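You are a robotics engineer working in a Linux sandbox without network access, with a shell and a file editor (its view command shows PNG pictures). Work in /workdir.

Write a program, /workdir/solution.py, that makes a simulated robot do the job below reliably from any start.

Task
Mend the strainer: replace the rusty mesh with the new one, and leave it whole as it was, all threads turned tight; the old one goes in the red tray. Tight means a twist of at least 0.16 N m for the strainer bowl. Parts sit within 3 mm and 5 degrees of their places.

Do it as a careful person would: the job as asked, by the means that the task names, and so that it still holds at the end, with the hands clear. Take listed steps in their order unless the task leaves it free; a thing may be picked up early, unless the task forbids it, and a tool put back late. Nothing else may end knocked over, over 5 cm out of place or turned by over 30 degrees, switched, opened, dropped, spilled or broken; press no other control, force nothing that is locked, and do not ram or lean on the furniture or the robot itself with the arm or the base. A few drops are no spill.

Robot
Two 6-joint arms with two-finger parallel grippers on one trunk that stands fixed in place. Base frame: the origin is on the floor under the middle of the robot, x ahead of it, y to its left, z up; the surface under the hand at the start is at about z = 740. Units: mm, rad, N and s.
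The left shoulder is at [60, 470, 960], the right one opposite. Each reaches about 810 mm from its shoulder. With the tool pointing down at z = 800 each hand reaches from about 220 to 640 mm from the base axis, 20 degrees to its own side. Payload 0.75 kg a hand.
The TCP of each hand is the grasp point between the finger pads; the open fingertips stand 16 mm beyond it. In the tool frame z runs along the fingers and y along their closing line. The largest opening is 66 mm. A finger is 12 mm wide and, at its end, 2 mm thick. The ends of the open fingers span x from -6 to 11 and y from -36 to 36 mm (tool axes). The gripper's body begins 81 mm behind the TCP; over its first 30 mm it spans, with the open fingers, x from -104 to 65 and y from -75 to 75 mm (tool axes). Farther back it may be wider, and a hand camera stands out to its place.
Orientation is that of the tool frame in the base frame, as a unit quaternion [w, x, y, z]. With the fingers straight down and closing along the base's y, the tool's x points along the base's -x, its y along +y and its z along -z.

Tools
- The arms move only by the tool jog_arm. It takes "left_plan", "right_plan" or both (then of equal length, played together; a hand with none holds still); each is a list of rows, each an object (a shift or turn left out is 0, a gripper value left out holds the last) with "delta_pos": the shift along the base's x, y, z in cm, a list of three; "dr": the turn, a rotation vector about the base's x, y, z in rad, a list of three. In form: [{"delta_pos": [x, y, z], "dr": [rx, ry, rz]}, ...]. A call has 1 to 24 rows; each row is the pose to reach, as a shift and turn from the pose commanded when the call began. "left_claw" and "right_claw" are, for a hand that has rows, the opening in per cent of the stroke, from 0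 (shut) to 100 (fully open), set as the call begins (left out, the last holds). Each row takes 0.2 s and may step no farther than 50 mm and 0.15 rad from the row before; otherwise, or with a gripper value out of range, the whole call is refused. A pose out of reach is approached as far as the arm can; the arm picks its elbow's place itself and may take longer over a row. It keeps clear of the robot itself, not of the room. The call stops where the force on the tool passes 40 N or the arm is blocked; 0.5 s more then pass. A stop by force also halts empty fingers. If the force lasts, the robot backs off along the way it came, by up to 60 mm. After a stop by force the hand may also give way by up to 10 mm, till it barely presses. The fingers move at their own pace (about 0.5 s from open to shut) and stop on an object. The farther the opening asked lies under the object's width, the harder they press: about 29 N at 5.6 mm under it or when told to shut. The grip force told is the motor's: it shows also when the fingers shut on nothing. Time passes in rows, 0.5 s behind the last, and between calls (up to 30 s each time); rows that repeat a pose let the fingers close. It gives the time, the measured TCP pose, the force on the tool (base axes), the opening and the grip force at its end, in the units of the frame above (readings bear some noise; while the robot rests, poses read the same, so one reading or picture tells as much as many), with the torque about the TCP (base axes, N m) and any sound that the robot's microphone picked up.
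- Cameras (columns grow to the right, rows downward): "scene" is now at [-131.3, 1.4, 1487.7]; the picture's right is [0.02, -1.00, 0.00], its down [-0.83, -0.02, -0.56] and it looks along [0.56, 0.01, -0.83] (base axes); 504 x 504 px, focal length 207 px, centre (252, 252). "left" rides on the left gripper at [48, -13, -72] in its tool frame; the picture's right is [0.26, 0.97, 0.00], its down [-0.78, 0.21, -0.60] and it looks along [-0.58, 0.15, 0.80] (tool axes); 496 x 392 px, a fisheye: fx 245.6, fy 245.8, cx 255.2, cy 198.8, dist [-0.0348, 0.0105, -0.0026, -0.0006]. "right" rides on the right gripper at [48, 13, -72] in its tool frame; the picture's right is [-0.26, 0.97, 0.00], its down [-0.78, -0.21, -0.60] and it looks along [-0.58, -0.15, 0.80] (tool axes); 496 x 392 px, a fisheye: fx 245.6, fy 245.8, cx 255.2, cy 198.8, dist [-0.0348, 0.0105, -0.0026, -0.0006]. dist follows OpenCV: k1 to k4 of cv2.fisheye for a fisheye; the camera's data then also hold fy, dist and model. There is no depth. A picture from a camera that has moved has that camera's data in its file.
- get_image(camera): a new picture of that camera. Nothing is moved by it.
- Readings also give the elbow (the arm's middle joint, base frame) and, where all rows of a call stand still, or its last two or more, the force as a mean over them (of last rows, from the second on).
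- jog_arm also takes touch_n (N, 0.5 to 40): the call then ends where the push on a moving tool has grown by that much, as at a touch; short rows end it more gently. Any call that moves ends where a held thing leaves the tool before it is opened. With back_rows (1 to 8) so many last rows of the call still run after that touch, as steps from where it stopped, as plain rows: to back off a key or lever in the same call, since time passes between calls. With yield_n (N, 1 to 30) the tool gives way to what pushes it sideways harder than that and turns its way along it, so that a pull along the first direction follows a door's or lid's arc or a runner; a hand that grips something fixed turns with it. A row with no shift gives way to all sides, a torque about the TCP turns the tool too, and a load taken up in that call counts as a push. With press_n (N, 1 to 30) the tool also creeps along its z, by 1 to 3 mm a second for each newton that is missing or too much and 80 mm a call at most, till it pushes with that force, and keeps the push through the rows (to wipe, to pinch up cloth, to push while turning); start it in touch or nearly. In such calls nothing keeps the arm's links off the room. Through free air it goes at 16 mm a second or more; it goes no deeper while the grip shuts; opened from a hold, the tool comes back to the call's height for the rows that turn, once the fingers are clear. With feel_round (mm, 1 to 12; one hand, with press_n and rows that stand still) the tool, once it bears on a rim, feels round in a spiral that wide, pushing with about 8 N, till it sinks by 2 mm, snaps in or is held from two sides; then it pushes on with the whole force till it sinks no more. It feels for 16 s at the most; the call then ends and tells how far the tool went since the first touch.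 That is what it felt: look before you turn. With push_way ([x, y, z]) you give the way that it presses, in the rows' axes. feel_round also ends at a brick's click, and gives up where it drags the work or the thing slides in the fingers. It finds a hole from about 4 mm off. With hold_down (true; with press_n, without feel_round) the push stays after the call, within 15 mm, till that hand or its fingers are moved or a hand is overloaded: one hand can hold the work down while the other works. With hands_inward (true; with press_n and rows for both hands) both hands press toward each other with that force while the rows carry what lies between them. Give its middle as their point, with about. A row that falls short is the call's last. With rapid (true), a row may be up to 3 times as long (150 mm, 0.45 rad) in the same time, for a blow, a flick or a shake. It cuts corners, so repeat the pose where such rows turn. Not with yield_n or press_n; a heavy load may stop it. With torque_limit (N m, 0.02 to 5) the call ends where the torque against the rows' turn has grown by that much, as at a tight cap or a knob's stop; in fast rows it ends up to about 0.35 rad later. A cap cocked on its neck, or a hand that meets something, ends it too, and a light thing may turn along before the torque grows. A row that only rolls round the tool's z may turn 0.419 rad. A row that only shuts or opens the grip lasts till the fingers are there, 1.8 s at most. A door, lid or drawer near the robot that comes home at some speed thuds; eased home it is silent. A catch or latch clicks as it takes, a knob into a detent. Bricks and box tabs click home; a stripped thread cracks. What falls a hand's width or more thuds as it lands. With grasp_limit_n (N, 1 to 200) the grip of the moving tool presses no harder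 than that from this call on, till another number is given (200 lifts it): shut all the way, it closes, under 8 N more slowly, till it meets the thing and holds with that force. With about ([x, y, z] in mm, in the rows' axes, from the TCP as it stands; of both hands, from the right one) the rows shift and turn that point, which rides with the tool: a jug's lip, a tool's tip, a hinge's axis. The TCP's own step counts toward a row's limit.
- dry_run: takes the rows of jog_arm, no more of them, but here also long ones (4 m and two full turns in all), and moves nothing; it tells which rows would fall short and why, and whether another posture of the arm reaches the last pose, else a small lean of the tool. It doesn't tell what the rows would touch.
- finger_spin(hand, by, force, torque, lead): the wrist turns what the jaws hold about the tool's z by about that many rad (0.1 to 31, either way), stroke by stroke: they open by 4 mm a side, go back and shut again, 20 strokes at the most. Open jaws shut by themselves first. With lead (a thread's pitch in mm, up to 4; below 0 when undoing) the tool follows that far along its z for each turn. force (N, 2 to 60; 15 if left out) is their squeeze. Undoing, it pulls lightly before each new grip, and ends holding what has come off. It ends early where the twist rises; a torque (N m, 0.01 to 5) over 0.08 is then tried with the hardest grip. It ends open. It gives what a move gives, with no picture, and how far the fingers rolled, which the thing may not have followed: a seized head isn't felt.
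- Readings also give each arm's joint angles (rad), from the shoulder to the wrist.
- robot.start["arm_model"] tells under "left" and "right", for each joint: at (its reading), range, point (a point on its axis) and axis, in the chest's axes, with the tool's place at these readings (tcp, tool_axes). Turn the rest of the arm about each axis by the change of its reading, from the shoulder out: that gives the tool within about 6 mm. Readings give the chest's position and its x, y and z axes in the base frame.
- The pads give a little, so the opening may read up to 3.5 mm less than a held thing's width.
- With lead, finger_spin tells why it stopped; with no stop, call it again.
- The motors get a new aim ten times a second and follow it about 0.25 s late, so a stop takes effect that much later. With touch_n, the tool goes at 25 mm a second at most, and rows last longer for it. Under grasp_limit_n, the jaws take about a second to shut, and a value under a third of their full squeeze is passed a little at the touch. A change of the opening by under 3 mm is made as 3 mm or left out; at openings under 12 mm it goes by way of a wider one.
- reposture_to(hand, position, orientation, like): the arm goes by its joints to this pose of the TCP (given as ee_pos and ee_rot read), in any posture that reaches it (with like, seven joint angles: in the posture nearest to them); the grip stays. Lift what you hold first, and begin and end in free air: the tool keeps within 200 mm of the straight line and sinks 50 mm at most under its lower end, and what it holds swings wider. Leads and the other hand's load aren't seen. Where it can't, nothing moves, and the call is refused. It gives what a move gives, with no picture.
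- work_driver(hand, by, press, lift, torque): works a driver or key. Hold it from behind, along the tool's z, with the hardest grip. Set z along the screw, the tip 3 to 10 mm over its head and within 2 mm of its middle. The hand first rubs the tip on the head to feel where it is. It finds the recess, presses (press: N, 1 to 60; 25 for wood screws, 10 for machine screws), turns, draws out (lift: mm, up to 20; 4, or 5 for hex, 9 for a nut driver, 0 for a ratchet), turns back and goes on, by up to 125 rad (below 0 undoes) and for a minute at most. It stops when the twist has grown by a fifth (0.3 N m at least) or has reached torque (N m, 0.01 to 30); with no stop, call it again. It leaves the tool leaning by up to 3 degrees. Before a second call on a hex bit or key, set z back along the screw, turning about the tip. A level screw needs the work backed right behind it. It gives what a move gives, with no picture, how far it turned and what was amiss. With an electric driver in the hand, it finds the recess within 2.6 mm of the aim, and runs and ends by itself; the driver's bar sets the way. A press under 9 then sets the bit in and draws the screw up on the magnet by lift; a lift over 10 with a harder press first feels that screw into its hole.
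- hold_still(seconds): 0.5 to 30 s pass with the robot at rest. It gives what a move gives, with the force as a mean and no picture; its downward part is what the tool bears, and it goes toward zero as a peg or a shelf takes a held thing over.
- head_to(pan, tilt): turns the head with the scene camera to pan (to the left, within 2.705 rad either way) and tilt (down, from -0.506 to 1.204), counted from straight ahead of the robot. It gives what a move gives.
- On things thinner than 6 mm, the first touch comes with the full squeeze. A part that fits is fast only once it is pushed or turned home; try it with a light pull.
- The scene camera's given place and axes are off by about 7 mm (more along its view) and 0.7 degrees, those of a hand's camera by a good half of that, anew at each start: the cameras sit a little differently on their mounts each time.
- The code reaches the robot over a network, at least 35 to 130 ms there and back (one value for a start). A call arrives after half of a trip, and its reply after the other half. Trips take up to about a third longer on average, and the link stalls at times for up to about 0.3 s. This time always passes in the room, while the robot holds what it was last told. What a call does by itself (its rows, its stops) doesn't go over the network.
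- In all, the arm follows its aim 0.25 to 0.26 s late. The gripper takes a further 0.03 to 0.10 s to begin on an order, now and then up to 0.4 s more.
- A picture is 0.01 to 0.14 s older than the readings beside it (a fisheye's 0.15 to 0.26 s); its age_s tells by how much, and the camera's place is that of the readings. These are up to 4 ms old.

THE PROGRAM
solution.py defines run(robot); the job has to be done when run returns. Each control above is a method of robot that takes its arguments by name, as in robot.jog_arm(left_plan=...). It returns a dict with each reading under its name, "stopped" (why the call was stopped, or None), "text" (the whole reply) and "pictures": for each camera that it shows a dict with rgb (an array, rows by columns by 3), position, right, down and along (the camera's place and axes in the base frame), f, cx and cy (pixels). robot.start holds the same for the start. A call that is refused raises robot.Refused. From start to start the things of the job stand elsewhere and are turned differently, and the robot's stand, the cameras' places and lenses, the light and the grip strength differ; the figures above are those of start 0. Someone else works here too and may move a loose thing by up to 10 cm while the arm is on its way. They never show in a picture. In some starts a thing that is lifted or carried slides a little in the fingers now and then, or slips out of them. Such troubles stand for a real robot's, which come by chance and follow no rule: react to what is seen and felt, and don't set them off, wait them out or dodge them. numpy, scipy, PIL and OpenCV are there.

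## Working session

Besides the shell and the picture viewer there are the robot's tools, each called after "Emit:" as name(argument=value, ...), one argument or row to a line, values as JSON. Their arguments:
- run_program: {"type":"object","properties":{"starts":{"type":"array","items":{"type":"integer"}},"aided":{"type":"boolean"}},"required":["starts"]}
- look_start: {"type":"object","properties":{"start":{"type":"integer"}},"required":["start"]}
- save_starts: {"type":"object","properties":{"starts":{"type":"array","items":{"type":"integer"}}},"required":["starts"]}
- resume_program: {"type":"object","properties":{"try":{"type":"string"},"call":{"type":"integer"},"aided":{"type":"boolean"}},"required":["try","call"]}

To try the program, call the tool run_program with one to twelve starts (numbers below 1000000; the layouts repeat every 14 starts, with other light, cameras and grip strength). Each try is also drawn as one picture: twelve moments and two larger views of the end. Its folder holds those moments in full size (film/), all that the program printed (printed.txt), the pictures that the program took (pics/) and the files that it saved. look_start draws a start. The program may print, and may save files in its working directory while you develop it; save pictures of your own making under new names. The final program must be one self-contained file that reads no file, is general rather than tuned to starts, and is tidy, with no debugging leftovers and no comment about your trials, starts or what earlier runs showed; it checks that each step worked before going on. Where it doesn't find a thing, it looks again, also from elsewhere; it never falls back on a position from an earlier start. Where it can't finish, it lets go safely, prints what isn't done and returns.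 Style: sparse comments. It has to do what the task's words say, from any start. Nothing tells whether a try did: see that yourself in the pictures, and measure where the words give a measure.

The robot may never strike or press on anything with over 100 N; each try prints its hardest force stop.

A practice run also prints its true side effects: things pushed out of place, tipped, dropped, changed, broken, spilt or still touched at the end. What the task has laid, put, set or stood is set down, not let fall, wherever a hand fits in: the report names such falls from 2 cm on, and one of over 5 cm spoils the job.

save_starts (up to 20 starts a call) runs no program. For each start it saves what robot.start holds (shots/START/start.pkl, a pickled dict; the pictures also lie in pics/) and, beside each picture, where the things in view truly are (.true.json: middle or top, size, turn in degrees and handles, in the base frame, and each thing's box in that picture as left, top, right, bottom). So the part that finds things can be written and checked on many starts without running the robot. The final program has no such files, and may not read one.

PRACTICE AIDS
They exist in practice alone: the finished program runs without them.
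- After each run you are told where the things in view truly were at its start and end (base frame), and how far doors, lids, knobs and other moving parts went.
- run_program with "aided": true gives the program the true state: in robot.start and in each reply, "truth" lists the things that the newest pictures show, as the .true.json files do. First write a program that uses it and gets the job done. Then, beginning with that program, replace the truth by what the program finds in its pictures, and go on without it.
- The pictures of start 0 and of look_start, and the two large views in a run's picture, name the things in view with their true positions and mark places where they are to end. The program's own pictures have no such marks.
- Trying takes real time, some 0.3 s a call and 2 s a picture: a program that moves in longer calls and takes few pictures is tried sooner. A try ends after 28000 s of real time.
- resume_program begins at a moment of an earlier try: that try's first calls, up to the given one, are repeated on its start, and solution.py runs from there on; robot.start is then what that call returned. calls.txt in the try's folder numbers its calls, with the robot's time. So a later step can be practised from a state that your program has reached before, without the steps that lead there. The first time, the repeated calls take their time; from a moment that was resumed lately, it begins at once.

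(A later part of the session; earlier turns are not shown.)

```bash
cd /workdir && cat src/50_job.py src/dev_proxy.py; cat tools/dl.py tools/lib.py
```

```text
# ---------------------------------------------------------------- the job

TIP = np.array([3.0, 0, 16])
HAND = np.array([[x, y, z] for x in np.linspace(-104, 65, 8) for y in np.linspace(-75, 75, 7) for z in (-81, -111)]
                + [[70, y, -60] for y in (-30, 0, 30)] + [[x, y, -170] for x in (-45, 45) for y in (-45, 0, 45)])
FINGERS = np.array([[x, side * y, z] for side in (-1, 1) for x, y, z in ((3, 30, 16), (12, 42, -10), (-23, 45, -45))])
SEEN = 0.45


def hand_pose(point, yaw, tilt, axis=Z, tip=TIP):
    R = turn(between(Z, axis)) @ attitude(yaw, tilt)
    return pose(point - R @ tip, R)


def note(*what):
    pass


class Bench:
    """What is on the table, and the ways to look at it and to move among it."""

    def __init__(self, robot):
        self.link = Link(robot)
        self.left, self.right = Arm(self.link, "left"), Arm(self.link, "right")
        self.cover, self.bowl, self.keeper = cover(), bowl(), keeper()
        self.old, self.new = mesh("rusty mesh", anything), mesh("new mesh", white)
        self.parts = [self.old, self.new, self.keeper, self.bowl, self.cover]
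        self.stack = [self.old, self.keeper, self.bowl, self.cover]
        self.tray = tray()
        self.H = self.ground = None

    def obstacles(self, but=None):
        """Upright drums (place, radius, top) round all that stands on the table."""
        drums = []
        if self.H is not None:
            drums += [(self.H[:3, 3], 31, TABLE + head(self.stack).height), (self.H[:3, 3], 60, TABLE + SEAT)]
            for x in (-60, 60):
                drums += [(apply(self.H, x * X), 22, TABLE + 52)]
                drums += [(apply(self.H, [0.9 * x, y, 0]), 42, TABLE + 16) for y in (-30, 30)]
        for thing in [self.tray] + self.parts:
            if thing.T is not None and thing is not but and thing not in self.stack + [self.left.held, self.right.held]:
                ends = apply(thing.T, [[0, 0, 0], [0, 0, thing.height]])
                lean = flat(thing.T[:3, 2])
                drums.append((ends.mean(0), thing.radius + lean * thing.height / 2, ends[:, 2].max() + lean * thing.radius))
        return drums

    def clearance(self, T, but=None):
        """The gap between the hand at T and everything else."""
        body, fingers = apply(T, HAND), apply(T, FINGERS)
        points = np.r_[body, fingers]
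        gaps = [np.maximum(np.hypot(*(points - place)[:, :2].T) - radius, points[:, 2] - top).min()
                for place, radius, top in self.obstacles(but)]
        return min(gaps + [body[:, 2].min() - TABLE])

    def travel(self, arm, goal):
        """Move to a tool pose, over whatever stands in the way."""
        start = arm.tool
        way = np.linspace(start[:3, 3], goal[:3, 3], 20)
        floor = 15 + max([top for place, radius, top in self.obstacles()
                          if np.hypot(*(way - place)[:, :2].T).min() < radius + 110] + [TABLE + 20])
        points = np.r_[HAND, FINGERS]
        if arm.held:
            points = np.r_[points, apply(arm.grasp, octagon(arm.held.radius, 0))]
        raised = [arm.in_reach(shifted(T, max(0, floor - apply(T, points)[:, 2].min()) * Z)) for T in (start, goal)]
        arm.move(*raised, goal, step=36)

    def rest(self, arm):
        place = np.array([arm.shoulder[0] + 300, 0.8 * arm.shoulder[1], TABLE + 250])
        if np.linalg.norm(arm.tool[:3, 3] - place) > 40:
            self.travel(arm, hand_pose(place, arm.outward(place), 0))

    def overview(self):
        for arm in (self.left, self.right):
            self.rest(arm)
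        return View(self.link.picture("scene"))

    def survey(self):
        """Find the strainer, the tray and the bare table with the scene camera."""
        strainer = head(self.stack)
        for pan, tilt in ((0, 1.0), (-0.3, 0.85), (0.3, 1.15)):
            self.link.call("head_to", pan=pan, tilt=tilt)
            view = self.overview()
            fits = [search(view, thing, lambda p: np.hypot(p[:, 0] - 400, p[:, 1]) < 600) for thing in (strainer, self.tray)]
            note("survey", *[(fit.p, fit.score) for fit in fits])
            if min(fit.score for fit in fits) > 0.55:
                self.H, self.tray.T = (aligned(shifted(fit.T, (TABLE - fit.p[2]) * Z)) for fit in fits)
                self.map_table(view)
                return
        raise Trouble("the strainer and the tray are not both in sight")

    def map_table(self, view):
        self.ground = Ground(view, [(self.H[:3, 3], 104), (self.tray.T[:3, 3], self.tray.radius)])

    def calibrate(self, arm):
        """Learn the hand camera's place and the joints' errors from four views of the strainer."""
        strainer = head(self.stack)
        top = apply(self.H, strainer.height * Z)
        arm.grip(arm.STROKE)
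        shots = []
        for swing, tilt, back, up in ((0, 0.1, 130, 25), (0.9, 0.2, 70, 35), (-0.9, 0.2, 70, 35), (0, 0.3, 40, 30)):
            yaw = arm.outward(top) + swing
            self.travel(arm, arm.in_reach(hand_pose(top - back * heading(yaw) + up * Z, yaw, tilt)))
            shots.append((self.link.picture(arm.side), arm.q))
        arm.mount = find_mount([picture for picture, _ in shots], arm.mount, arm.width)[0]
        sightings = []
        for picture, q in shots:
            view = arm.view(picture, q)
            fit = track(view, strainer, self.H, 35, lean=0.06)
            note("view", fit.p, fit.score)
            if fit.score > 0.55:
                sightings.append((q, inverse(view.T) @ fit.T))
        if len(sightings) < 3 or arm.calibrate(sightings) > 5:
            self.survey()
            raise Trouble(f"the {arm.side} hand's views of the strainer do not agree")
        q, seen = sightings[-1]
        found = aligned(arm.tool_at(q) @ arm.mount @ seen)
        if arm is self.right:
            self.H = found
        else:
            arm.offset = arm.offset + (self.H - found)[:3, 3] * [1, 1, 0]
        note("calibrated", arm.bias * 1e3, arm.offset, found[:3, 3])

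    def see_head(self, arm, view, blockers=()):
        strainer = head(self.stack)
        for radius in (8, 30, 130):
            fit = track(view, strainer, aligned(self.H), radius, blockers, lean=0.015)
            if fit.score > 0.55:
                break
        note("head", fit.p, fit.axis * 57.3, fit.score, radius)
        if fit.score < SEEN:
            raise Trouble("the strainer is not where it was")
        self.H = fit.T
        return fit.T

    def see_part(self, arm, view, part):
        """The pose of a part that is on the head or about where it was on the table."""
        if part in self.stack:
            part.T = self.see_head(arm, view) @ pose(part.seat * Z)
            return part.T
        upright = part.T[2, 2] > 0.9
        fit = track(view, part, aligned(part.T) if upright else part.T, 20, lean=0.02 if upright else 0.08)
        score = fit.score * likeness(view, part, fit.T)
        note(part.name, fit.p, fit.axis * 57.3, fit.score, score)
        if score < SEEN:
            part.lost = True
            raise Trouble(f"the {part.name} is not where it was")
        part.T = fit.T
        return fit.T

    def see_held(self, arm, view):
        """Measure how the part sits in the fingers."""
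        part, local = arm.held, view.within(arm.tool)
        if abs(arm.width - part.width) > 5:
            raise Trouble(f"the {part.name} is no longer in the fingers")
        fits = []
        for slide, swing in ((0, 0), (0, 0.07), (0, -0.07), (-3, 0), (4, 0), (8, 0), (4, 0.15), (4, -0.15)):
            guess = pose(TIP + slide * Z, turn(swing * Y)) @ shifted(arm.grasp, -TIP)
            for yaw in part.turns if not fits else (0,):
                fits.append(refine(local, part.shape, guess @ pose(R=turn(yaw * Z)), [0.04, 0.04, part.spin, 3, 1.5, 3], blur=5))
                fits[-1].score -= 0.02 * bool(slide or swing)
        fit = max(fits, key=lambda fit: fit.score)
        fit = refine(local, part.shape, fit.T, [0.04, 0.04, part.spin, 3, 1.5, 3], blur=1.3)
        note("held", fit.p, fit.axis * 57.3, fit.score)
        if fit.score > 0.4:
            arm.grasp = fit.T
        part.T = arm.tool @ arm.grasp
        return part.T

    def locate(self, part):
        """Look for a part on the table, first near where it was, then from farther and farther off."""
        known = [thing for thing in self.parts if thing is not part and thing.T is not None and thing not in self.stack]

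        def allowed(places):
            free = (places[:, 0] > self.ground.front - 20) & (np.hypot(*(places - self.H[:2, 3]).T) > 60)
            for thing in known:
                free &= np.hypot(*(places - thing.T[:2, 3]).T) > 40
            return free & (np.min([np.hypot(*(places - arm.shoulder[:2]).T) for arm in (self.left, self.right)], 0) < 730)

        posts = [np.array([x, y, TABLE]) for x in (340, 480) for y in (230, 60, -230, -420)]
        if part.T is not None:
            last = part.T[:3, 3] * [1, 1, 0] + TABLE * Z
            posts = [last] + sorted(posts, key=lambda post: flat(post - last))
        for post in posts:
            arm = self.left if post[1] > 0 else self.right
            self.rest(self.right if arm is self.left else self.left)
            arm.grip(arm.STROKE)
            for back, up in ((90, 170), (50, 110)):
                yaw = arm.outward(post)
                floor = max([top for place, radius, top in self.obstacles(part) if flat(place - post) < radius + 200] + [0])
                point = (post - back * heading(yaw)) * [1, 1, 0] + max(TABLE + up, floor + 20) * Z
                self.travel(arm, arm.in_reach(hand_pose(point, yaw, 0)))
                fit = search(arm.look(), part, allowed, [(head(self.stack).shape, self.H)])
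                note("search", part.name, post, fit.p, fit.axis, fit.score)
                if fit.score < 0.55:
                    break
                if up < 170 and flat(apply(fit.T, part.height / 2 * Z) - post) < 20:
                    part.T, part.lost = fit.T, False
                    return
                post = apply(fit.T, part.height / 2 * Z)
        raise Trouble(f"the {part.name} is nowhere in sight")


class Job(Bench):
    def grip_pose(self, arm, part, T, tilt):
        point = apply(T, part.hold * Z)
        return hand_pose(point, arm.outward(point), tilt, T[:3, 2])

    def best_tilt(self, arm, part, *places):
        """The hand's tilt with which the arm works best at all these places of the part's foot, and how well."""
        def comfort(tilt):
            return min(arm.comfort(self.grip_pose(arm, part, pose(place), tilt)) for place in places)
        tilt = max(np.arange(0, 0.81, 0.05), key=lambda tilt: comfort(tilt) - 0.6 * abs(tilt - 0.3))
        return tilt, comfort(tilt)

    def head_places(self, part):
        return [apply(self.H, z * Z) for z in (part.seat, part.clear + 15)]

    def places(self, part):
        """Bare places where a part can stand well apart from the others, the roomy and near ones first."""
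        points, room = self.ground.points[::3, ::3].reshape(-1, 3), self.ground.room[::3, ::3].ravel()
        gap = np.min([np.hypot(*(points - place)[:, :2].T) - radius for place, radius, _ in self.obstacles(part)], 0)
        room = np.minimum(room, gap) - part.radius
        cost = np.hypot(*(points - self.H[:3, 3])[:, :2].T) - 4 * np.minimum(room, 65)
        return [points[k] for k in np.argsort(cost) if room[k] > 22]

    def handy(self, part, place):
        """Whether the right hand can take the part from there to the head."""
        tilt, comfort = self.best_tilt(self.right, part, place, place + 60 * Z, *self.head_places(part))
        return (tilt < 0.56 and comfort > 0.3
                and self.clearance(self.grip_pose(self.right, part, pose(place), tilt), part) > 15)

    def parking(self, part, tilt):
        for place in self.places(part):
            G = self.grip_pose(self.right, part, pose(place), tilt)
            if min(self.right.comfort(G), self.right.comfort(shifted(G, 150 * Z))) > 0.9 and self.clearance(G, part) > 25:
                return place
        raise Trouble(f"there is no room to put the {part.name} down")

    def align(self, arm, goal, tolerance, point=TIP, tries=5):
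        """Look and move until the hand is at the pose that goal makes of a picture."""
        for k in range(tries + 1):
            G = goal(arm.look())
            miss = arm.miss(G, point)
            twist = np.linalg.norm(turn_of(G[:3, :3] @ arm.tool[:3, :3].T))
            note("align", miss, twist * 57.3)
            if flat(miss) < tolerance and abs(miss[2]) < 2 * tolerance and twist < 0.02 * tolerance or k == tries:
                return G
            if flat(miss) > 25:
                self.travel(arm, G)
            else:
                arm.move(G, step=12)

    def straddle(self, arm, part, grip):
        """Bring the open fingers round a part; grip gives the tool's pose for a pose of the part."""
        arm.grip(min(arm.STROKE, part.width + 24))
        above = (part.height - part.hold if part.T[2, 2] > 0.9 else part.radius + 5) + 18
        self.travel(arm, arm.in_reach(shifted(grip(part.T), (above + 10) * Z)))
        self.align(arm, lambda view: arm.in_reach(shifted(grip(self.see_part(arm, view, part)), above * Z)), 3.0, tries=3)
        arm.move(grip(part.T), step=12)
        self.align(arm, lambda view: grip(self.see_part(arm, view, part)), 0.9, tries=3)

    def pick(self, arm, part, grip):
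        self.straddle(arm, part, grip)
        arm.relax()
        arm.grip(0)
        note("gripped", arm.width)
        if abs(arm.width - part.width) > 3.5:
            raise Trouble(f"the fingers missed the {part.name}")
        arm.held, arm.grasp = part, inverse(arm.tool) @ part.T
        self.see_held(arm, arm.look())

    def release(self, arm):
        part = arm.held
        part.T = arm.tool @ arm.grasp
        arm.relax()
        arm.grip(min(arm.STROKE, part.width + 20))
        arm.held = None
        up = part.T[2, 3] + part.height + 20 - apply(arm.tool, TIP)[2]
        arm.move(arm.in_reach(shifted(arm.tool, up * Z)), step=15)

    def holding_at(self, arm, place, axis=Z):
        """The tool's pose that has the held part stand at place, with the hand facing away from the shoulder."""
        G = aligned(arm.tool @ arm.grasp, axis) @ inverse(arm.grasp)
        facing = bearing(np.cross(G[:3, 1], Z))
        R = turn(wrap(arm.outward(place) - facing) * axis) @ G[:3, :3]
        return pose(place - R @ arm.grasp[:3, 3], R)

    def set_down(self, arm, place, sight=None):
        """Stand the held part at place; sight may correct the place from a picture."""
        part = arm.held
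        self.travel(arm, self.holding_at(arm, place + (45 if sight else 20) * Z))
        view = arm.look()
        self.see_held(arm, view)
        if sight:
            place = sight(view)
            self.travel(arm, self.holding_at(arm, place + 45 * Z))
        G = self.holding_at(arm, place)
        arm.move(shifted(G, 10 * Z), step=12)
        for depth in np.arange(3, 25, 3.5):
            arm.move(shifted(G, -depth * Z), step=3, free=False)
            lag = -arm.miss(shifted(G, -depth * Z), arm.grasp[:3, 3])[2]
            note("down", depth, lag)
            if lag > 2.8:
                break
        else:
            raise Trouble(f"the {part.name} did not touch down")
        self.release(arm)
        part.T = aligned(part.T)
        self.see_part(arm, arm.look(), part)

    def lift_off(self, part):
        """Draw the gripped part straight up off the head."""
        arm, G = self.right, self.right.tool
        rise = part.clear + 12 - apply(inverse(self.H), part.T[:3, 3])[2]
        for height in (8, 16):
            arm.move(shifted(G, height * Z), step=3, free=False)
            note("lift", arm.miss(shifted(G, height * Z)), self.link.readings["right_ft_force"])
        self.stack.remove(part)
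        view = arm.look()
        P = self.see_held(arm, view)
        self.see_head(arm, view, [(part.shape, P)])
        note("lifted", apply(inverse(self.H), P[:3, 3]))
        arm.move(shifted(G, max(rise, 20) * Z), step=10, free=False)

    def remove(self, part):
        tilt = self.best_tilt(self.right, part, *self.head_places(part))[0]
        place = self.parking(part, tilt)
        part.T = self.H @ pose(part.seat * Z)
        self.pick(self.right, part, lambda T: self.grip_pose(self.right, part, T, tilt))
        self.lift_off(part)
        self.set_down(self.right, place)

    def see_tray(self, view):
        blockers = [(self.right.held.shape, self.right.held.T)] if self.right.held else []
        fit = track(view, self.tray, aligned(self.tray.T), 35, blockers, lean=0.02)
        note("tray", fit.p, fit.score)
        if fit.score < 0.55:
            raise Trouble("the tray is not where it was")
        self.tray.T = fit.T
        return fit.p * [1, 1, 0] + (TABLE + 4) * Z

    def discard(self):
        part, place = self.old, self.tray.T[:3, 3] * [1, 1, 0] + (TABLE + 4) * Z
        tilt = self.best_tilt(self.right, part, place, *self.head_places(part))[0]
        part.T = self.H @ pose(part.seat * Z)
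        self.pick(self.right, part, lambda T: self.grip_pose(self.right, part, T, tilt))
        self.lift_off(part)
        self.set_down(self.right, place, self.see_tray)

    def straddle_bowl(self):
        arm, bowl = self.right, self.bowl

        def grip(T):
            point = apply(T, (bowl.hold - 10) * Z)
            return arm.in_reach(hand_pose(point, arm.outward(point), 0, T[:3, 2], 16 * Z))

        bowl.T = self.H @ pose(bowl.seat * Z)
        self.straddle(arm, bowl, grip)

    def stroke(self, way):
        """Wind the wrist back and grip the bowl."""
        arm = self.right
        arm.roll(-2.8 * way - arm.q[5])
        arm.grip(0)
        if abs(arm.width - self.bowl.width) > 3.5:
            raise Trouble("the fingers missed the bowl")

    def twist(self):
        r = self.link.readings
        return r["right_moment"][2], self.right.aim[5] - self.right.q[5], self.right.tool[:3, 3]

    def unscrew(self):
        arm = self.right
        self.straddle_bowl()
        arm.relax()
        for k in range(4):
            self.stroke(-1)
            if k == 0:
                for _ in range(5):
                    arm.roll(-0.04)
                    note("loosen", *self.twist())
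            arm.roll(-2.8 - arm.q[5], 0.3)
            note("stroke", *self.twist())
            arm.relax()
            arm.grip(arm.STROKE)
        arm.roll(-arm.q[5])
        arm.move(arm.in_reach(shifted(arm.tool, 70 * Z)), step=15)

    def steps(self):
        return [("finding the strainer", self.survey),
                ("sighting it with the right hand", lambda: self.calibrate(self.right)),
                ("taking off the cover", lambda: self.remove(self.cover)),
                ("unscrewing the bowl", self.unscrew),
                ("taking off the bowl", lambda: self.remove(self.bowl)),
                ("taking off the keeper", lambda: self.remove(self.keeper)),
                ("putting the rusty mesh in the tray", self.discard)]


# ======== dev only ========
import pickle, time, traceback
np.set_printoptions(precision=1, suppress=True, linewidth=200)
RESUME = None
class Proxy:
    def __init__(s, robot):
        s._r = robot; s.start = robot.start; s.Refused = robot.Refused; s.truth = {}; s.base = 0; s.clock = 0
        s.log = [('start', s.pack(s.start))]; s._note(s.start)
    def pack(s, r):
        r = dict(r); r['pictures'] = {k: {**p, 'rgb': cv2.imencode('.png', np.asarray(p['rgb']))[1]} for k, p in (r.get('pictures') or {}).items()}
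        return r
    def _note(s, r):
        for t in r.get('truth') or []: s.truth[t['name']] = t
        s.clock = r.get('clock', s.clock)
    def __getattr__(s, name):
        f = getattr(s._r, name)
        def g(**kw):
            r = f(**kw); s._note(r); p = s.pack(r); p['_call'] = (name, kw); s.log.append((name, p))
            if name == 'get_image' and JOB and kw['camera'] != 'scene':
                a = getattr(JOB, kw['camera'])
                p['_arm'] = dict(tool=a.tool, mount=a.mount, width=a.width, grasp=a.grasp, held=a.held and a.held.name, H=JOB.H, stack=[x.name for x in JOB.stack], parts={x.name: x.T for x in JOB.parts})
            extra = {k: v for k, v in r.items() if v and k != 'pictures' and any(w in k for w in ('sound', 'stopped', 'heard'))} if name != 'get_image' else {}
            if extra: note('!!', extra)
            return r
        return g
    @property
    def n(s): return s.base + len(s.log) - 1
    def save(s): pickle.dump(s.log, open('log.pkl', 'wb'))
def fmt(x):
    if isinstance(x, (float, np.floating)): return '%.3g' % x if abs(x) < 100 else '%.1f' % x
    if isinstance(x, (tuple, list)): return '(' + ' '.join(map(fmt, x)) + ')'
    return str(x)
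JOB = PROXY = None
def note(*a): print(f'[{PROXY.n} {PROXY.clock:.0f}s]', *map(fmt, a))
def tr(*names): note('TRUE', *[(n, t['centre'], t['yaw'], t['tilt']) for n, t in PROXY.truth.items() if any(k in n for k in names) and 'centre' in t])
def snapshot(job):
    nm = lambda v: ('@', v.name) if isinstance(v, Thing) else [nm(x) for x in v] if isinstance(v, list) else v
    things = {t.name: {k: getattr(t, k) for k in ('T', 'lost')} for t in job.parts + [job.tray]}
    arms = {a.side: {k: nm(v) for k, v in vars(a).items() if k != 'link'} for a in (job.left, job.right)}
    own = {k: nm(v) for k, v in vars(job).items() if not isinstance(v, (Thing, Arm, Link, Ground)) and k != 'parts'}
    return dict(things=things, arms=arms, own=own, ground=job.ground and vars(job.ground), readings={k: v for k, v in job.link.readings.items() if k not in ('pictures', 'truth')}, start=FIRST)
def restore(job, S):
    by = {t.name: t for t in job.parts + [job.tray]}
    un = lambda v: by[v[1]] if isinstance(v, tuple) and len(v) == 2 and isinstance(v[0], str) and v[0] == '@' else [un(x) for x in v] if isinstance(v, list) else v
    for n, d in S['things'].items(): vars(by[n]).update(d)
    for n, d in S['arms'].items(): vars(getattr(job, n)).update({k: un(v) for k, v in d.items()})
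    vars(job).update({k: un(v) for k, v in S['own'].items()}); job.link.readings.update(S['readings'])
    if S['ground']: job.ground = Ground.__new__(Ground); vars(job.ground).update(S['ground'])
def mark(tag):
    pickle.dump(snapshot(JOB), open(f'ck_{PROXY.n}.pkl', 'wb')); note('=====', tag)
def run(robot):
    global JOB, PROXY, FIRST
    PROXY = Proxy(robot); S = None
    FIRST = {**robot.start, 'pictures': {k: {**p, 'rgb': None} for k, p in robot.start.get('pictures', {}).items()}}
    if RESUME:
        S = pickle.load(open(f'/workdir/runs/{RESUME[0]}/ck_{RESUME[1]}.pkl', 'rb')); PROXY.start = FIRST = S['start']; PROXY.base = RESUME[1]
    JOB = Job(PROXY)
    if S: restore(JOB, S)
    try: body(JOB)
    finally: PROXY.save()
def body(job):
    steps = job.steps()
    for k in range(getattr(job, 'done', 0), len(steps)):
        job.done = k; mark(steps[k][0]); steps[k][1](); tr('head')
    job.done = len(steps); mark('end')
import pickle, sys, cv2, numpy as np
sys.path.insert(0,'/workdir'); 
np.set_printoptions(precision=2, suppress=True, linewidth=200)
def load(run):
    L=pickle.load(open(f'/workdir/runs/{run}/log.pkl','rb'))
    for n,r in L:
        for k,p in (r.get('pictures') or {}).items():
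            if p['rgb'].ndim<3: p['rgb']=cv2.imdecode(p['rgb'],cv2.IMREAD_COLOR)
    return L
class Fake:
    def __init__(s,start): s.start=start
import pickle, math, sys
import numpy as np, cv2
from scipy.spatial.transform import Rotation as Rot
from scipy.optimize import least_squares
sys.path.insert(0,'/workdir/src')
from dev_base import mat, rotv, tool, DOWN
def load(run):
    L=pickle.load(open(f'/workdir/runs/{run}/log.pkl','rb')); out=[]; last={}
    for t,r in L:
        last={**last,'pictures':{},**r}; out.append((t,last))
    return out
def camR(p): 
    M=np.array([p['right'],p['down'],p['along']]).T
    u,_,v=np.linalg.svd(M); return u@v
def proj(p,X,R=None,t=None):
    R=camR(p) if R is None else R; t=np.array(p['position']) if t is None else t
    q=(np.asarray(X,float)-t)@R
    if 'dist' in p:
        r=np.hypot(q[...,0],q[...,1])+1e-12; th=np.arctan2(r,q[...,2]); k=p['dist']; t2=th*th
        d=th*(1+t2*(k[0]+t2*(k[1]+t2*(k[2]+t2*k[3]))))/r
        return np.stack([p['cx']+p['f']*q[...,0]*d,p['cy']+p['fy']*q[...,1]*d],-1)
    return np.stack([p['cx']+p['f']*q[...,0]/q[...,2],p['cy']+p['f']*q[...,1]/q[...,2]],-1)
def ray(p,uv):
    uv=np.asarray(uv,float)
    x=(uv[...,0]-p['cx'])/p['f']; y=(uv[...,1]-p['cy'])/p.get('fy',p['f'])
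    if 'dist' in p:
        d=np.hypot(x,y)+1e-12; th=d.copy(); k=p['dist']
        for i in range(8):
            t2=th*th; th=d/(1+t2*(k[0]+t2*(k[1]+t2*(k[2]+t2*k[3]))))
        return np.stack([np.sin(th)*x/d,np.sin(th)*y/d,np.cos(th)],-1)
    v=np.stack([x,y,np.ones_like(x)],-1); return v/np.linalg.norm(v,axis=-1,keepdims=True)
def circ(c,r,n=60):
    a=np.linspace(0,2*np.pi,n); return np.array(c)+r*np.stack([np.cos(a),np.sin(a),0*a],1)
def rect(c,yaw,sx,sy,n=15):
    P=np.array([[1,1,0],[-1,1,0],[-1,-1,0],[1,-1,0],[1,1,0]])*[sx/2,sy/2,0]
    P=np.concatenate([np.linspace(P[i],P[i+1],n) for i in range(4)])
    return P@rotv([0,0,yaw]).T+c
def up(p,s=3): return cv2.resize(np.ascontiguousarray(p['rgb']),None,fx=s,fy=s,interpolation=cv2.INTER_CUBIC)
def line(im,uv,col,s=3):
    cv2.polylines(im,[np.round(((uv+.5)*s-.5)*16).astype(np.int32)],False,col,1,cv2.LINE_AA,4)
def dots(im,uv,col,s=3,r=1):
    for q in np.reshape(uv,(-1,2)):
        if np.all(np.abs(q)<5000): cv2.circle(im,tuple(np.round(((q+.5)*s-.5)*16).astype(int).tolist()),int(r*16),col,-1,cv2.LINE_AA,4)
def mont(ims,cols,out='/tmp/m.png'):
    h=max(i.shape[0] for i in ims); w=max(i.shape[1] for i in ims)
    W=np.zeros((h*((len(ims)+cols-1)//cols),w*cols,3),np.uint8)
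    for i,im in enumerate(ims): W[(i//cols)*h:(i//cols)*h+im.shape[0],(i%cols)*w:(i%cols)*w+im.shape[1]]=im
    cv2.imwrite(out,W[...,::-1])
def pics(log,cam):
    return [(i,r,r['pictures'][cam]) for i,(t,r) in enumerate(log) if cam in r.get('pictures',{})]
def label(im,t):
    cv2.putText(im,str(t),(4,16),cv2.FONT_HERSHEY_SIMPLEX,.55,(255,255,0),1,cv2.LINE_AA); return im
```

```bash
cd /workdir && ls runs/013_start7 runs/013_start7/film; cat runs/013_start7/printed.txt | head -230
```

```text
runs/013_start7:
calls.txt
ck_0.pkl
ck_126.pkl
ck_13.pkl
ck_148.pkl
ck_177.pkl
ck_4.pkl
ck_42.pkl
ck_98.pkl
film
film.png
log.pkl
pics
printed.txt
solution.py

runs/013_start7/film:
00_0s.png
01_13s.png
02_33s.png
03_53s.png
04_71s.png
05_93s.png
06_121s.png
07_153s.png
08_186s.png
09_222s.png
10_262s.png
11_303s.png
[0 0s] ===== finding the strainer
[4 7s] survey ([497.1 -71.2 736.5] 0.876) ([ 381.4 -365.2  742.6] 0.796)
[4 7s] TRUE (strainer head (493.0 -66 799.0) -149.0 0)
[4 7s] ===== sighting it with the right hand
[13 25s] view [498.1 -58.4 741.6] 0.779
[13 25s] view [499.3 -61.4 736.7] 0.761
[13 25s] view [500.3 -61.1 740.5] 0.811
[13 25s] view [500.7 -61.4 740.1] 0.759
[13 25s] calibrated [ 0.1  8.4  4.4 19.5 14.  18.1] [-0.  0.  8.] [488.4 -61.9 740.2]
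[13 25s] TRUE (strainer head (493.0 -66 799.0) -149.0 0)
[13 25s] ===== taking off the cover
[16 29s] head [488.5 -63.1 739.6] [-0.4  0.4 57.3] 0.781 8
[16 29s] align [ -0.3  -0.8 -12.1] 0.831
[18 31s] head [488.9 -63.6 739.9] [-0.5  0.4 57.3] 0.77 8
[18 31s] align [-0.1 -1.3 -0.7] 0.393
[20 33s] head [488.6 -63.5 740.5] [-0.5  0.1 57.3] 0.722 8
[20 33s] align [-1.5 -0.2 -1.1] 0.386
[22 35s] head [488.3 -63.7 740.1] [-0.4  0.3 57.3] 0.722 8
[22 35s] align [-1.1 -0.1  2.7] 0.319
[24 37s] head [488.6 -63.4 740.7] [-0.5  0.2 57.3] 0.741 8
[24 37s] align [1.1 1.7 2.9] 0.776
[26 38s] head [488.5 -63.8 740.7] [-0.6  0.3 57.3] 0.725 8
[26 38s] align [-1.3 -0.5  0.3] 0.344
[28 40s] gripped 20.2
[29 40s] held [ 41.4  -0.2 115. ] [-20.    0.1 -53.7] 0.677
[30 43s] lift [1.5 0.5 7.1] (0.8 1.3 -12.5)
[31 45s] lift [ 5.   1.4 13.7] (-3.5 -2.5 -17.2)
[32 45s] held [ 36.   -0.7 117. ] [-17.2   0.3 -54.7] 0.72
[32 45s] head [486.5 -63.7 740.5] [-0.9  0.5 57.3] 0.784 8
[32 45s] lifted [-0.4  0.2 60. ]
[33 49s] !! {'heard': 'pop'}
[35 53s] held [ 37.5  -0.1 117.5] [-18.2   0.  -54.3] 0.706
[37 58s] down 3 1.59
[38 59s] down 6.5 4.78
[42 63s] cover [325.8  35.6 738.1] [-0.6  0.4 57.3] 0.732 0.555
[42 63s] TRUE (strainer head (488.0 -66 799.0) -147.0 0)
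[42 63s] ===== unscrewing the bowl
[45 68s] head [484.7 -62.8 737.7] [-0.4  0.4 57.3] 0.786 8
[45 68s] align [ -1.    4.5 -14.8] 0.619
[47 69s] head [484.9 -63.  737.6] [-0.4  0.4 57.3] 0.779 8
[47 69s] align [ 0.1 -3.7 -3.9] 0.724
[49 71s] head [484.8 -63.1 738. ] [-0.4  0.3 57.3] 0.778 8
[49 71s] align [ 1.4 -0.2  7.9] 0.808
[51 73s] head [484.9 -62.8 737.7] [-0.4  0.3 57.3] 0.778 8
[51 73s] align [ 0.4 -0.1  0.3] 0.426
[53 76s] head [482.7 -63.6 741.3] [ 0.   0.1 57.3] 0.699 8
[53 76s] align [-2.4 -2.1 -2.3] 0.851
[55 77s] head [482.8 -63.6 741.2] [-0.1 -0.  57.3] 0.7 8
[55 77s] align [1.6 1.9 5.2] 0.554
[57 79s] head [483.  -63.4 741.1] [-0.1  0.1 57.3] 0.736 8
[57 79s] align [-1.4 -2.  -9.6] 0.701
[59 81s] head [483.  -64.  739.8] [ 0.1  0.3 57.3] 0.663 8
[59 81s] align [0.1 1.1 3.5] 0.251
[63 90s] loosen -0.31 -0.0364 [482.9 -62.6 853.4]
[64 91s] loosen -0.34 -0.0429 [482.9 -62.6 853.5]
[65 92s] loosen -0.36 -0.038 [482.8 -62.6 853.5]
[66 93s] loosen -0.36 -0.039 [482.7 -62.6 853.5]
[67 94s] loosen -0.3 -0.0339 [482.8 -62.5 853.5]
[70 107s] stroke -0.03 -0.0103 [483.7 -62.9 855.2]
[78 135s] stroke -0.02 -0.01 [486.  -62.8 857.5]
[86 161s] stroke -0.04 -0.00654 [493.3 -65.2 859.8]
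[94 188s] stroke 0 -0.00609 [499.7 -68.1 865.7]
[98 198s] TRUE (strainer head (507.0 -71 799.0) -137.0 0)
[98 198s] ===== taking off the bowl
[101 201s] head [502.8 -68.1 738.9] [-0.4  0.4 57.3] 0.694 8
[101 201s] align [20.9 -2.8 -9.5] 1.55
[103 203s] head [500.2 -68.4 743.3] [ 0.8  0.6 57.3] 0.738 8
[103 203s] align [-2.3  1.3 -1.1] 1.59
[105 206s] head [500.1 -69.6 742.4] [ 1.1  0.6 57.3] 0.639 8
[105 206s] align [ 0.1 -1.3 -3.6] 0.637
[107 208s] head [500.6 -69.2 742. ] [ 0.9  0.5 57.3] 0.65 8
[107 208s] align [ 0.1 -1.1 -3.3] 0.309
[109 209s] head [499.9 -70.  742.9] [ 1.4  0.8 57.3] 0.639 8
[109 209s] align [ 1.1 -0.3  1.6] 0.415
[111 211s] head [500.8 -69.4 741.4] [ 0.7  0.5 57.3] 0.646 8
[111 211s] align [0.2 0.1 0.1] 0.846
[113 214s] gripped 49
[114 214s] held [16.3 -0.5 57.7] [-15.6   0.6 -55.1] 0.644
[115 216s] lift [1.  1.2 5.4] (-0.6 0.4 -7.7)
[116 218s] lift [0.9 1.3 7.4] (2 2.6 -6.1)
[117 218s] held [16.3 -0.5 57.7] [-15.6   0.5 -55.1] 0.652
[117 218s] head [500.3 -69.1 742.1] [ 0.5  0.5 57.3] 0.719 8
[117 218s] lifted [-3.1  0.1 71.3]
[120 225s] held [16.2 -0.5 57.7] [-15.5   0.6 -55.2] 0.659
[122 230s] down 3 5.52
[126 234s] bowl [ 551.6 -234.5  742.2] [ 0.3  0.3 57.3] 0.763 0.696
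[126 234s] TRUE (strainer head (507.0 -71 799.0) -137.0 0)
[126 234s] ===== taking off the keeper
[129 238s] head [502.5 -68.6 738.5] [-0.4  0.6 57.3] 0.767 8
[129 238s] align [  1.1   1.  -15. ] 0.656
[131 241s] head [502.2 -68.5 738.9] [-0.3  0.5 57.3] 0.762 8
[131 241s] align [-1.1 -1.5 -3.1] 0.385
[133 243s] head [502.2 -68.6 739.4] [-0.3  0.5 57.3] 0.754 8
[133 243s] align [-0.8  0.3 -0.5] 0.275
[135 246s] gripped 16.9
[136 246s] held [ 5.5 -0.2 22.7] [-17.3   0.1 -54.6] 0.724
[137 248s] !! {'heard': 'pop'}
[137 248s] lift [-0.1  0.2  3.4] (-1.4 -1.9 -6.3)
[138 250s] lift [0.9 1.2 6. ] (1.1 2.3 -7.4)
[139 250s] held [ 5.6  0.  22.5] [-17.6  -1.6 -54.5] 0.754
[139 250s] head [501.6 -69.4 739.4] [-0.   0.7 57.3] 0.757 8
[139 250s] lifted [ -2.4  -0.  121. ]
[142 255s] held [ 5.1 -0.2 23.3] [-16.8  -0.  -54.8] 0.727
[144 260s] down 3 5.2
[148 264s] keeper [ 462.7 -232.7  742.3] [-0.4  0.3 57.3] 0.77 0.77
[148 264s] TRUE (strainer head (506.0 -71 799.0) -137.0 0)
[148 264s] ===== putting the rusty mesh in the tray
[151 268s] head [501.8 -69.2 739. ] [-0.1  0.7 57.3] 0.743 8
[151 268s] align [  3.   -3.5 -11.1] 0.323
[153 270s] head [501.6 -69.2 739.2] [-0.1  0.6 57.3] 0.745 8
[153 270s] align [-2.3  2.5  1.9] 0.245
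[155 272s] head [501.6 -69.6 739.3] [ 0.   0.7 57.3] 0.731 8
[155 272s] align [0.6 1.  2.2] 0.311
[157 274s] head [500.1 -69.5 740.7] [ 0.3  0.4 57.3] 0.672 8
[157 274s] align [-2.1 -1.  -1.5] 0.39
[159 277s] head [501.5 -69.5 739.5] [-0.   0.6 57.3] 0.685 8
[159 277s] align [0.9 0.6 4.1] 0.369
[161 278s] head [500.9 -70.  739.4] [ 0.1  0.8 57.3] 0.672 8
[161 278s] align [-0.7  0.2 -0.2] 0.386
[163 281s] gripped 28.7
[164 281s] held [10.   0.2 48.2] [-11.3  -0.4 -56.2] 0.66
[165 283s] lift [1.1 0.4 2.6] (0.1 0.9 -6.6)
[166 285s] lift [1.2 0.3 3.1] (1.8 0.6 -6.4)
[167 285s] held [ 9.2  0.2 48.7] [-10.6  -0.5 -56.3] 0.691
[167 285s] head [501.2 -69.7 739.1] [-0.1  1.1 57.3] 0.718 8
[167 285s] lifted [-0.8  0.  71.4]
[170 292s] held [ 9.4  0.2 48. ] [-10.4  -0.4 -56.4] 0.76
[170 292s] tray [ 379.8 -360.3  740.8] 0.686
[173 299s] down 3 5.03
[177 303s] rusty mesh [ 381.1 -359.6  748.3] [-0.3  0.1 57.3] 0.784 0.784
[177 303s] TRUE (strainer head (506.0 -71 799.0) -137.0 0)
[177 303s] ===== end
```

```bash
cd /workdir && cat runs/013_start7/calls.txt | cut -c1-200 | sed -n 40,100p; cat old/exp8.py | head -120
```

```text
40 61.1 s jog_arm
41 63.1 s jog_arm
42 63.2 s get_image
43 64.6 s jog_arm
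44 67.5 s jog_arm
45 67.6 s get_image
46 69.4 s jog_arm
47 69.5 s get_image
48 71.1 s jog_arm
49 71.2 s get_image
50 72.8 s jog_arm
51 73.0 s get_image
52 75.5 s jog_arm
53 75.7 s get_image
54 77.3 s jog_arm
55 77.4 s get_image
56 78.8 s jog_arm
57 78.9 s get_image
58 80.9 s jog_arm
59 81.0 s get_image
60 82.0 s jog_arm
61 87.6 s jog_arm
62 89.4 s jog_arm
63 90.2 s jog_arm
64 91.1 s jog_arm
65 91.9 s jog_arm
66 92.8 s jog_arm
67 93.6 s jog_arm
68 99.1 s jog_arm
69 104.5 s jog_arm
70 107.0 s jog_arm
71 107.8 s jog_arm
72 109.0 s jog_arm
73 114.6 s jog_arm
74 119.5 s jog_arm
75 121.2 s jog_arm
76 126.7 s jog_arm
77 132.1 s jog_arm
78 134.6 s jog_arm
79 135.4 s jog_arm
80 136.7 s jog_arm
81 142.1 s jog_arm
82 146.4 s jog_arm
83 147.7 s jog_arm
84 153.2 s jog_arm
85 158.6 s jog_arm
86 161.1 s jog_arm
87 161.9 s jog_arm
88 163.2 s jog_arm
89 168.6 s jog_arm
90 172.9 s jog_arm
91 174.6 s jog_arm
92 180.1 s jog_arm
93 185.5 s jog_arm
94 188.0 s jog_arm
95 188.8 s jog_arm
96 190.1 s jog_arm
97 195.0 s jog_arm
98 197.6 s jog_arm
99 198.7 s jog_arm
100 200.7 s jog_arm
HEAD = Shape(rims=[(30.5, SEAT)], walls=[(30.5, 24, SEAT)],
             rings=[rectangle(85, 60, 12), rectangle(85, 60, 0)],
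             boxes=[box((-85, -60, 0), (85, 60, 12)), box((-80, -14, 20), (80, 14, 52)),
                    box((44, -22, 0), (58, 22, 56)), box((-58, -22, 0), (-44, 22, 56))])
COVER = Shape(rims=[(28.8, 0), (28.8, 98), (27, 102), (10, 116)],
              walls=[(28.8, 0, 98), (27, 98, 102), (10, 102, 116)])

REPLAY = ('011_start0', 237)
WHOLE = HEAD.carrying(COVER, SEAT)
def find(view, shape, T, radius=25, height=60, spread=(.06, .06, .06, 15, 15, 12), blockers=()):
    c = sweep(view, shape, [shifted(T, dz * Z) for dz in ((-10, 0, 10) if radius > 12 else (0,))], radius, height, blockers)
    f = max((refine(view, shape, G, spread, blockers=blockers, blur=5) for G in c), key=lambda f: f.score)
    return refine(view, shape, f.T, spread, blockers=blockers, blur=2)
def body(robot):
    link = Link(robot); L, R = Arm(link, 'left'), Arm(link, 'right')
    h = robot.truth['strainer head']; H = pose([*h['centre'][:2], TABLE], turn(math.radians(h['yaw']) * Z))
    y0 = R.outward(H[:3, 3]); top = apply(H, 174 * Z)
    yl = L.outward(top)
    L.move(pose(top - 190 * heading(yl) - 30 * Z, attitude(yl, .5)))
    pics = []
    for dy, t, back, up in [(0, .1, 130, 20), (.9, .2, 70, 40), (-.9, .2, 70, 40), (0, .3, 40, 35)]:
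        G = pose(top - back * heading(y0 + dy) + up * Z, attitude(y0 + dy, t))
        R.move(G); robot.say('miss', R.miss(G))
        pics.append((R.q, link.picture('right')))
    R.mount, ok = find_mount([p for q, p in pics], R.mount, R.width)
    S = []
    for q, p in pics:
        v = View(p, R.tool_at(q) @ R.mount); mask_fingers(v, R.tool_at(q), R.width)
        f = find(v, WHOLE, H, 30, 100); S.append((q, inverse(v.T) @ f.T)); robot.say(f.p, round(f.score, 2))
    robot.say('cal', R.calibrate(S), R.bias * 1e3, R.offset)
    H = R.tool_at(S[-1][0]) @ R.mount @ S[-1][1]; robot.say('H', H[:3, 3], H[:3, 2] * 100)
    def tool_on(H, z, tilt, point):
        A = turn(between(Z, H[:3, 2])) @ attitude(y0, tilt)
        return pose(apply(H, z * Z) - A @ point, A)
    def settle(G, **kw):
        e = []
        for k in range(4):
            R.move(G, **kw); e.append(R.miss(G))
            if np.linalg.norm(e[-1]) < .6: break
        robot.say('settle', *e)
    G = tool_on(H, 58 + 106, .3, [3, 0, 16])
    R.grip(45); settle(shifted(G, 25 * Z)); H = find(R.look(), WHOLE, H, 8, 100).T; robot.say('H', H[:3, 3], H[:3, 2] * 100)
    G = tool_on(H, 58 + 106, .3, [3, 0, 16]); settle(G, step=10)
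    robot.say('grip', R.grip(0), R.miss(G)); R.look()
    held = inverse(R.tool) @ H @ pose(SEAT * Z)
    for dz in (30, 65, 110):
        R.move(shifted(G, dz * H[:3, 2]), step=8, free=False); robot.say('lift', R.miss(shifted(G, dz * H[:3, 2])), link.readings['right_ft_force'])
    link.picture('left'); robot.say(robot.truth['strainer head'], robot.truth['strainer cover'])
    spot = np.array([580, -250, TABLE]); y2 = R.outward(spot)
    D = pose(spot, turn((y2 - y0) * Z) @ turn(between(H[:3, 2], Z)) @ H[:3, :3]) @ inverse(held)
    R.move(shifted(D, 168 * Z), shifted(D, 20 * Z)); R.look()
    for dz in (8, 5, 2, -1, -4, -7):
        R.move(shifted(D, dz * Z), step=6, free=dz > 4); m = R.miss(shifted(D, dz * Z)); robot.say('down', dz, m, link.readings['right_ft_force'])
        if m[2] < -2: break
    R.grip(45); R.move(shifted(R.tool, 40 * Z)); R.look(); robot.say(robot.truth['strainer cover'])
    R.grip(66)
    G = tool_on(H, 128, 0, [0, 0, 0])
    R.move(shifted(R.tool, 80 * Z), shifted(G, 60 * Z)); settle(shifted(G, 45 * Z))
    f = find(R.look(), HEAD, H, 8, 30); H = f.T; robot.say('H', H[:3, 3], H[:3, 2] * 100, f.score)
    G = tool_on(H, 128, 0, [0, 0, 0]); settle(G, step=10); R.look()
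    robot.say('grip', R.grip(0), R.miss(G)); R.look(); link.picture('left'); robot.say(robot.truth['strainer head'], robot.truth['strainer bowl'])
    def state(tag):
        link.picture('left'); h, b = robot.truth['strainer head'], robot.truth['strainer bowl']; r = link.readings
        robot.say(tag, 'miss', R.miss(G), 'q6 %.3f lag %.3f' % (R.q[5], R.aim[5] - R.q[5]), r['right_ft_force'], r['right_moment'], r['right_grip_width'], 'head', h['centre'], h['yaw'], 'bowl', b['centre'], b['yaw'], b['tilt'], r['stopped'], [v for k, v in r.items() if 'sound' in k])
    R.grip(60); R.relax(); R.roll(2.6 - R.q[5]); state('wound'); R.grip(0); state('gripped')
    for k in range(4): R.roll(-.08); state('roll')
    for k in range(3):
        for j in range(3 if k == 0 else 4): R.roll(-1.3 - .3 * (k == 0)); state('roll')
        p = R.tool; R.move(shifted(p, 5 * Z), free=False); state('pull'); 
        if R.tool[2, 3] - p[2, 3] > 3.5: break
        R.relax(); R.grip(60); R.roll(2.6 - R.q[5]); R.grip(0); state('gripped')
    for k in range(3):
        for j in range(4): R.roll(-1.3); state('roll')
        R.relax(); R.grip(60); R.roll(2.6 - R.q[5]); R.grip(0); state('gripped')
    R.grip(60); R.relax(); R.roll(0 - R.q[5]); R.grip(0); state('gripped'); R.look()
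    def tr(*names): robot.say(*[(n, robot.truth[n]['centre'], robot.truth[n]['yaw'], robot.truth[n]['tilt']) for n in names])
    def park(held_T, spot, lift):
        held = inverse(R.tool) @ held_T; y2 = R.outward(spot)
        D = pose(spot, turn((y2 - y0) * Z) @ turn(between(held_T[:3, 2], Z)) @ held_T[:3, :3]) @ inverse(held)
        return D
    def put(D, high, width):
        R.move(shifted(D, high * Z), shifted(D, 20 * Z)); R.look()
        for dz in (6, 2, -2, -6):
            R.move(shifted(D, dz * Z), step=6, free=dz > 4); m = R.miss(shifted(D, dz * Z)); robot.say('down', dz, m)
            if m[2] < -2.5: break
        R.relax(); R.grip(width); R.move(shifted(R.tool, 50 * Z)); R.look()
    H = find(R.look(), HEAD, H, 8, 30).T; robot.say('H', H[:3, 3], H[:3, 2] * 100)
    G = R.tool; D = park(pose(G[:3, 3] - 70 * Z), np.array([500, -250, TABLE]), 0)
    for dz in (10, 40, 80):
        R.move(shifted(G, dz * Z), step=8, free=False); robot.say('lift', R.miss(shifted(G, dz * Z))); R.look(); link.picture('left'); tr('strainer head', 'strainer bowl', 'mesh keeper')
    put(D, 140, 66); tr('strainer bowl')
    R.move(shifted(R.tool, 110 * Z))
    for z, t, back in ((150, .6, 60), (170, 0, 30), (150, .3, 0)):
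        R.move(shifted(tool_on(H, z, t, [3, 0, 16]), -back * heading(y0))); f = find(R.look(), HEAD, H, 8, 30); robot.say('H', f.p, f.axis * 100, f.score)
    H = f.T; R.grip(40)
    G = tool_on(H, 116.5, .3, [3, 0, 16]); settle(shifted(G, 14 * Z)); R.look(); settle(G); R.look()
    robot.say('grip', R.grip(0), R.miss(G)); R.look(); tr('strainer head', 'mesh keeper')
    D = park(H @ pose(110 * Z), np.array([540, -190, TABLE]), 0); G = R.tool
    for dz in (4, 8, 14, 30):
        R.move(shifted(G, dz * Z), step=4, free=False); robot.say('lift', R.miss(shifted(G, dz * Z)), link.readings['right_ft_force']); link.picture('left'); tr('strainer head', 'mesh keeper', 'rusty mesh')
    R.look(); put(D, 150, 40); tr('mesh keeper'); R.move(shifted(R.tool, 110 * Z)); R.grip(50)
    for z, t, back in ((150, .6, 60), (170, 0, 30), (140, .3, 0)):
        R.move(shifted(tool_on(H, z, t, [3, 0, 16]), -back * heading(y0))); f = find(R.look(), HEAD, H, 8, 30); robot.say('H', f.p, f.axis * 100, f.score)
    H = f.T; G = tool_on(H, 92, .3, [3, 0, 16]); settle(G); R.look()
    robot.say('grip', R.grip(0), R.miss(G)); R.look(); tr('strainer head', 'rusty mesh')
    t = np.array(robot.truth['scrap']['top']); D = park(H @ pose(SEAT * Z), t + [9, 3, 0], 0); G = R.tool
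    for dz in (5, 12, 40, 75):
        R.move(shifted(G, dz * Z), step=6, free=False); robot.say('lift', R.miss(shifted(G, dz * Z)), link.readings['right_ft_force']); R.look(); link.picture('left'); tr('strainer head', 'rusty mesh')
    np.set_printoptions(precision=1)
    grasp = inverse(G) @ H @ pose(SEAT * Z)
    def measure(part, grasp, shape, H):
        v = R.look(); T = R.tool
        p = refine(v, part, T @ grasp, [.05, .05, 1e-3, 2, 2, 2], blur=5)
        h = find(v, shape, H, 8, 60, blockers=[(part, p.T)])
        rel = inverse(h.T) @ p.T; g = inverse(T) @ p.T; out = turn(-y0 * Z)
        robot.say('  rel', out @ h.T[:3, :3] @ rel[:3, 3], 'tilt', np.degrees(out @ h.T[:3, :3] @ rel[:3, 2])[:2], 'grasp', g[:3, 3], np.degrees(g[:3, 2]), 'H', h.p, 'sc %.2f %.2f' % (p.score, h.score), link.readings['right_ft_force'])
        return g, h.T, rel
    def over(H, grasp, z, off=(0, 0)):
        P = R.tool @ grasp
        return pose(apply(H, z * Z) + turn(y0 * Z) @ np.r_[off, 0], turn(between(P[:3, 2], H[:3, 2])) @ P[:3, :3]) @ inverse(grasp)
```

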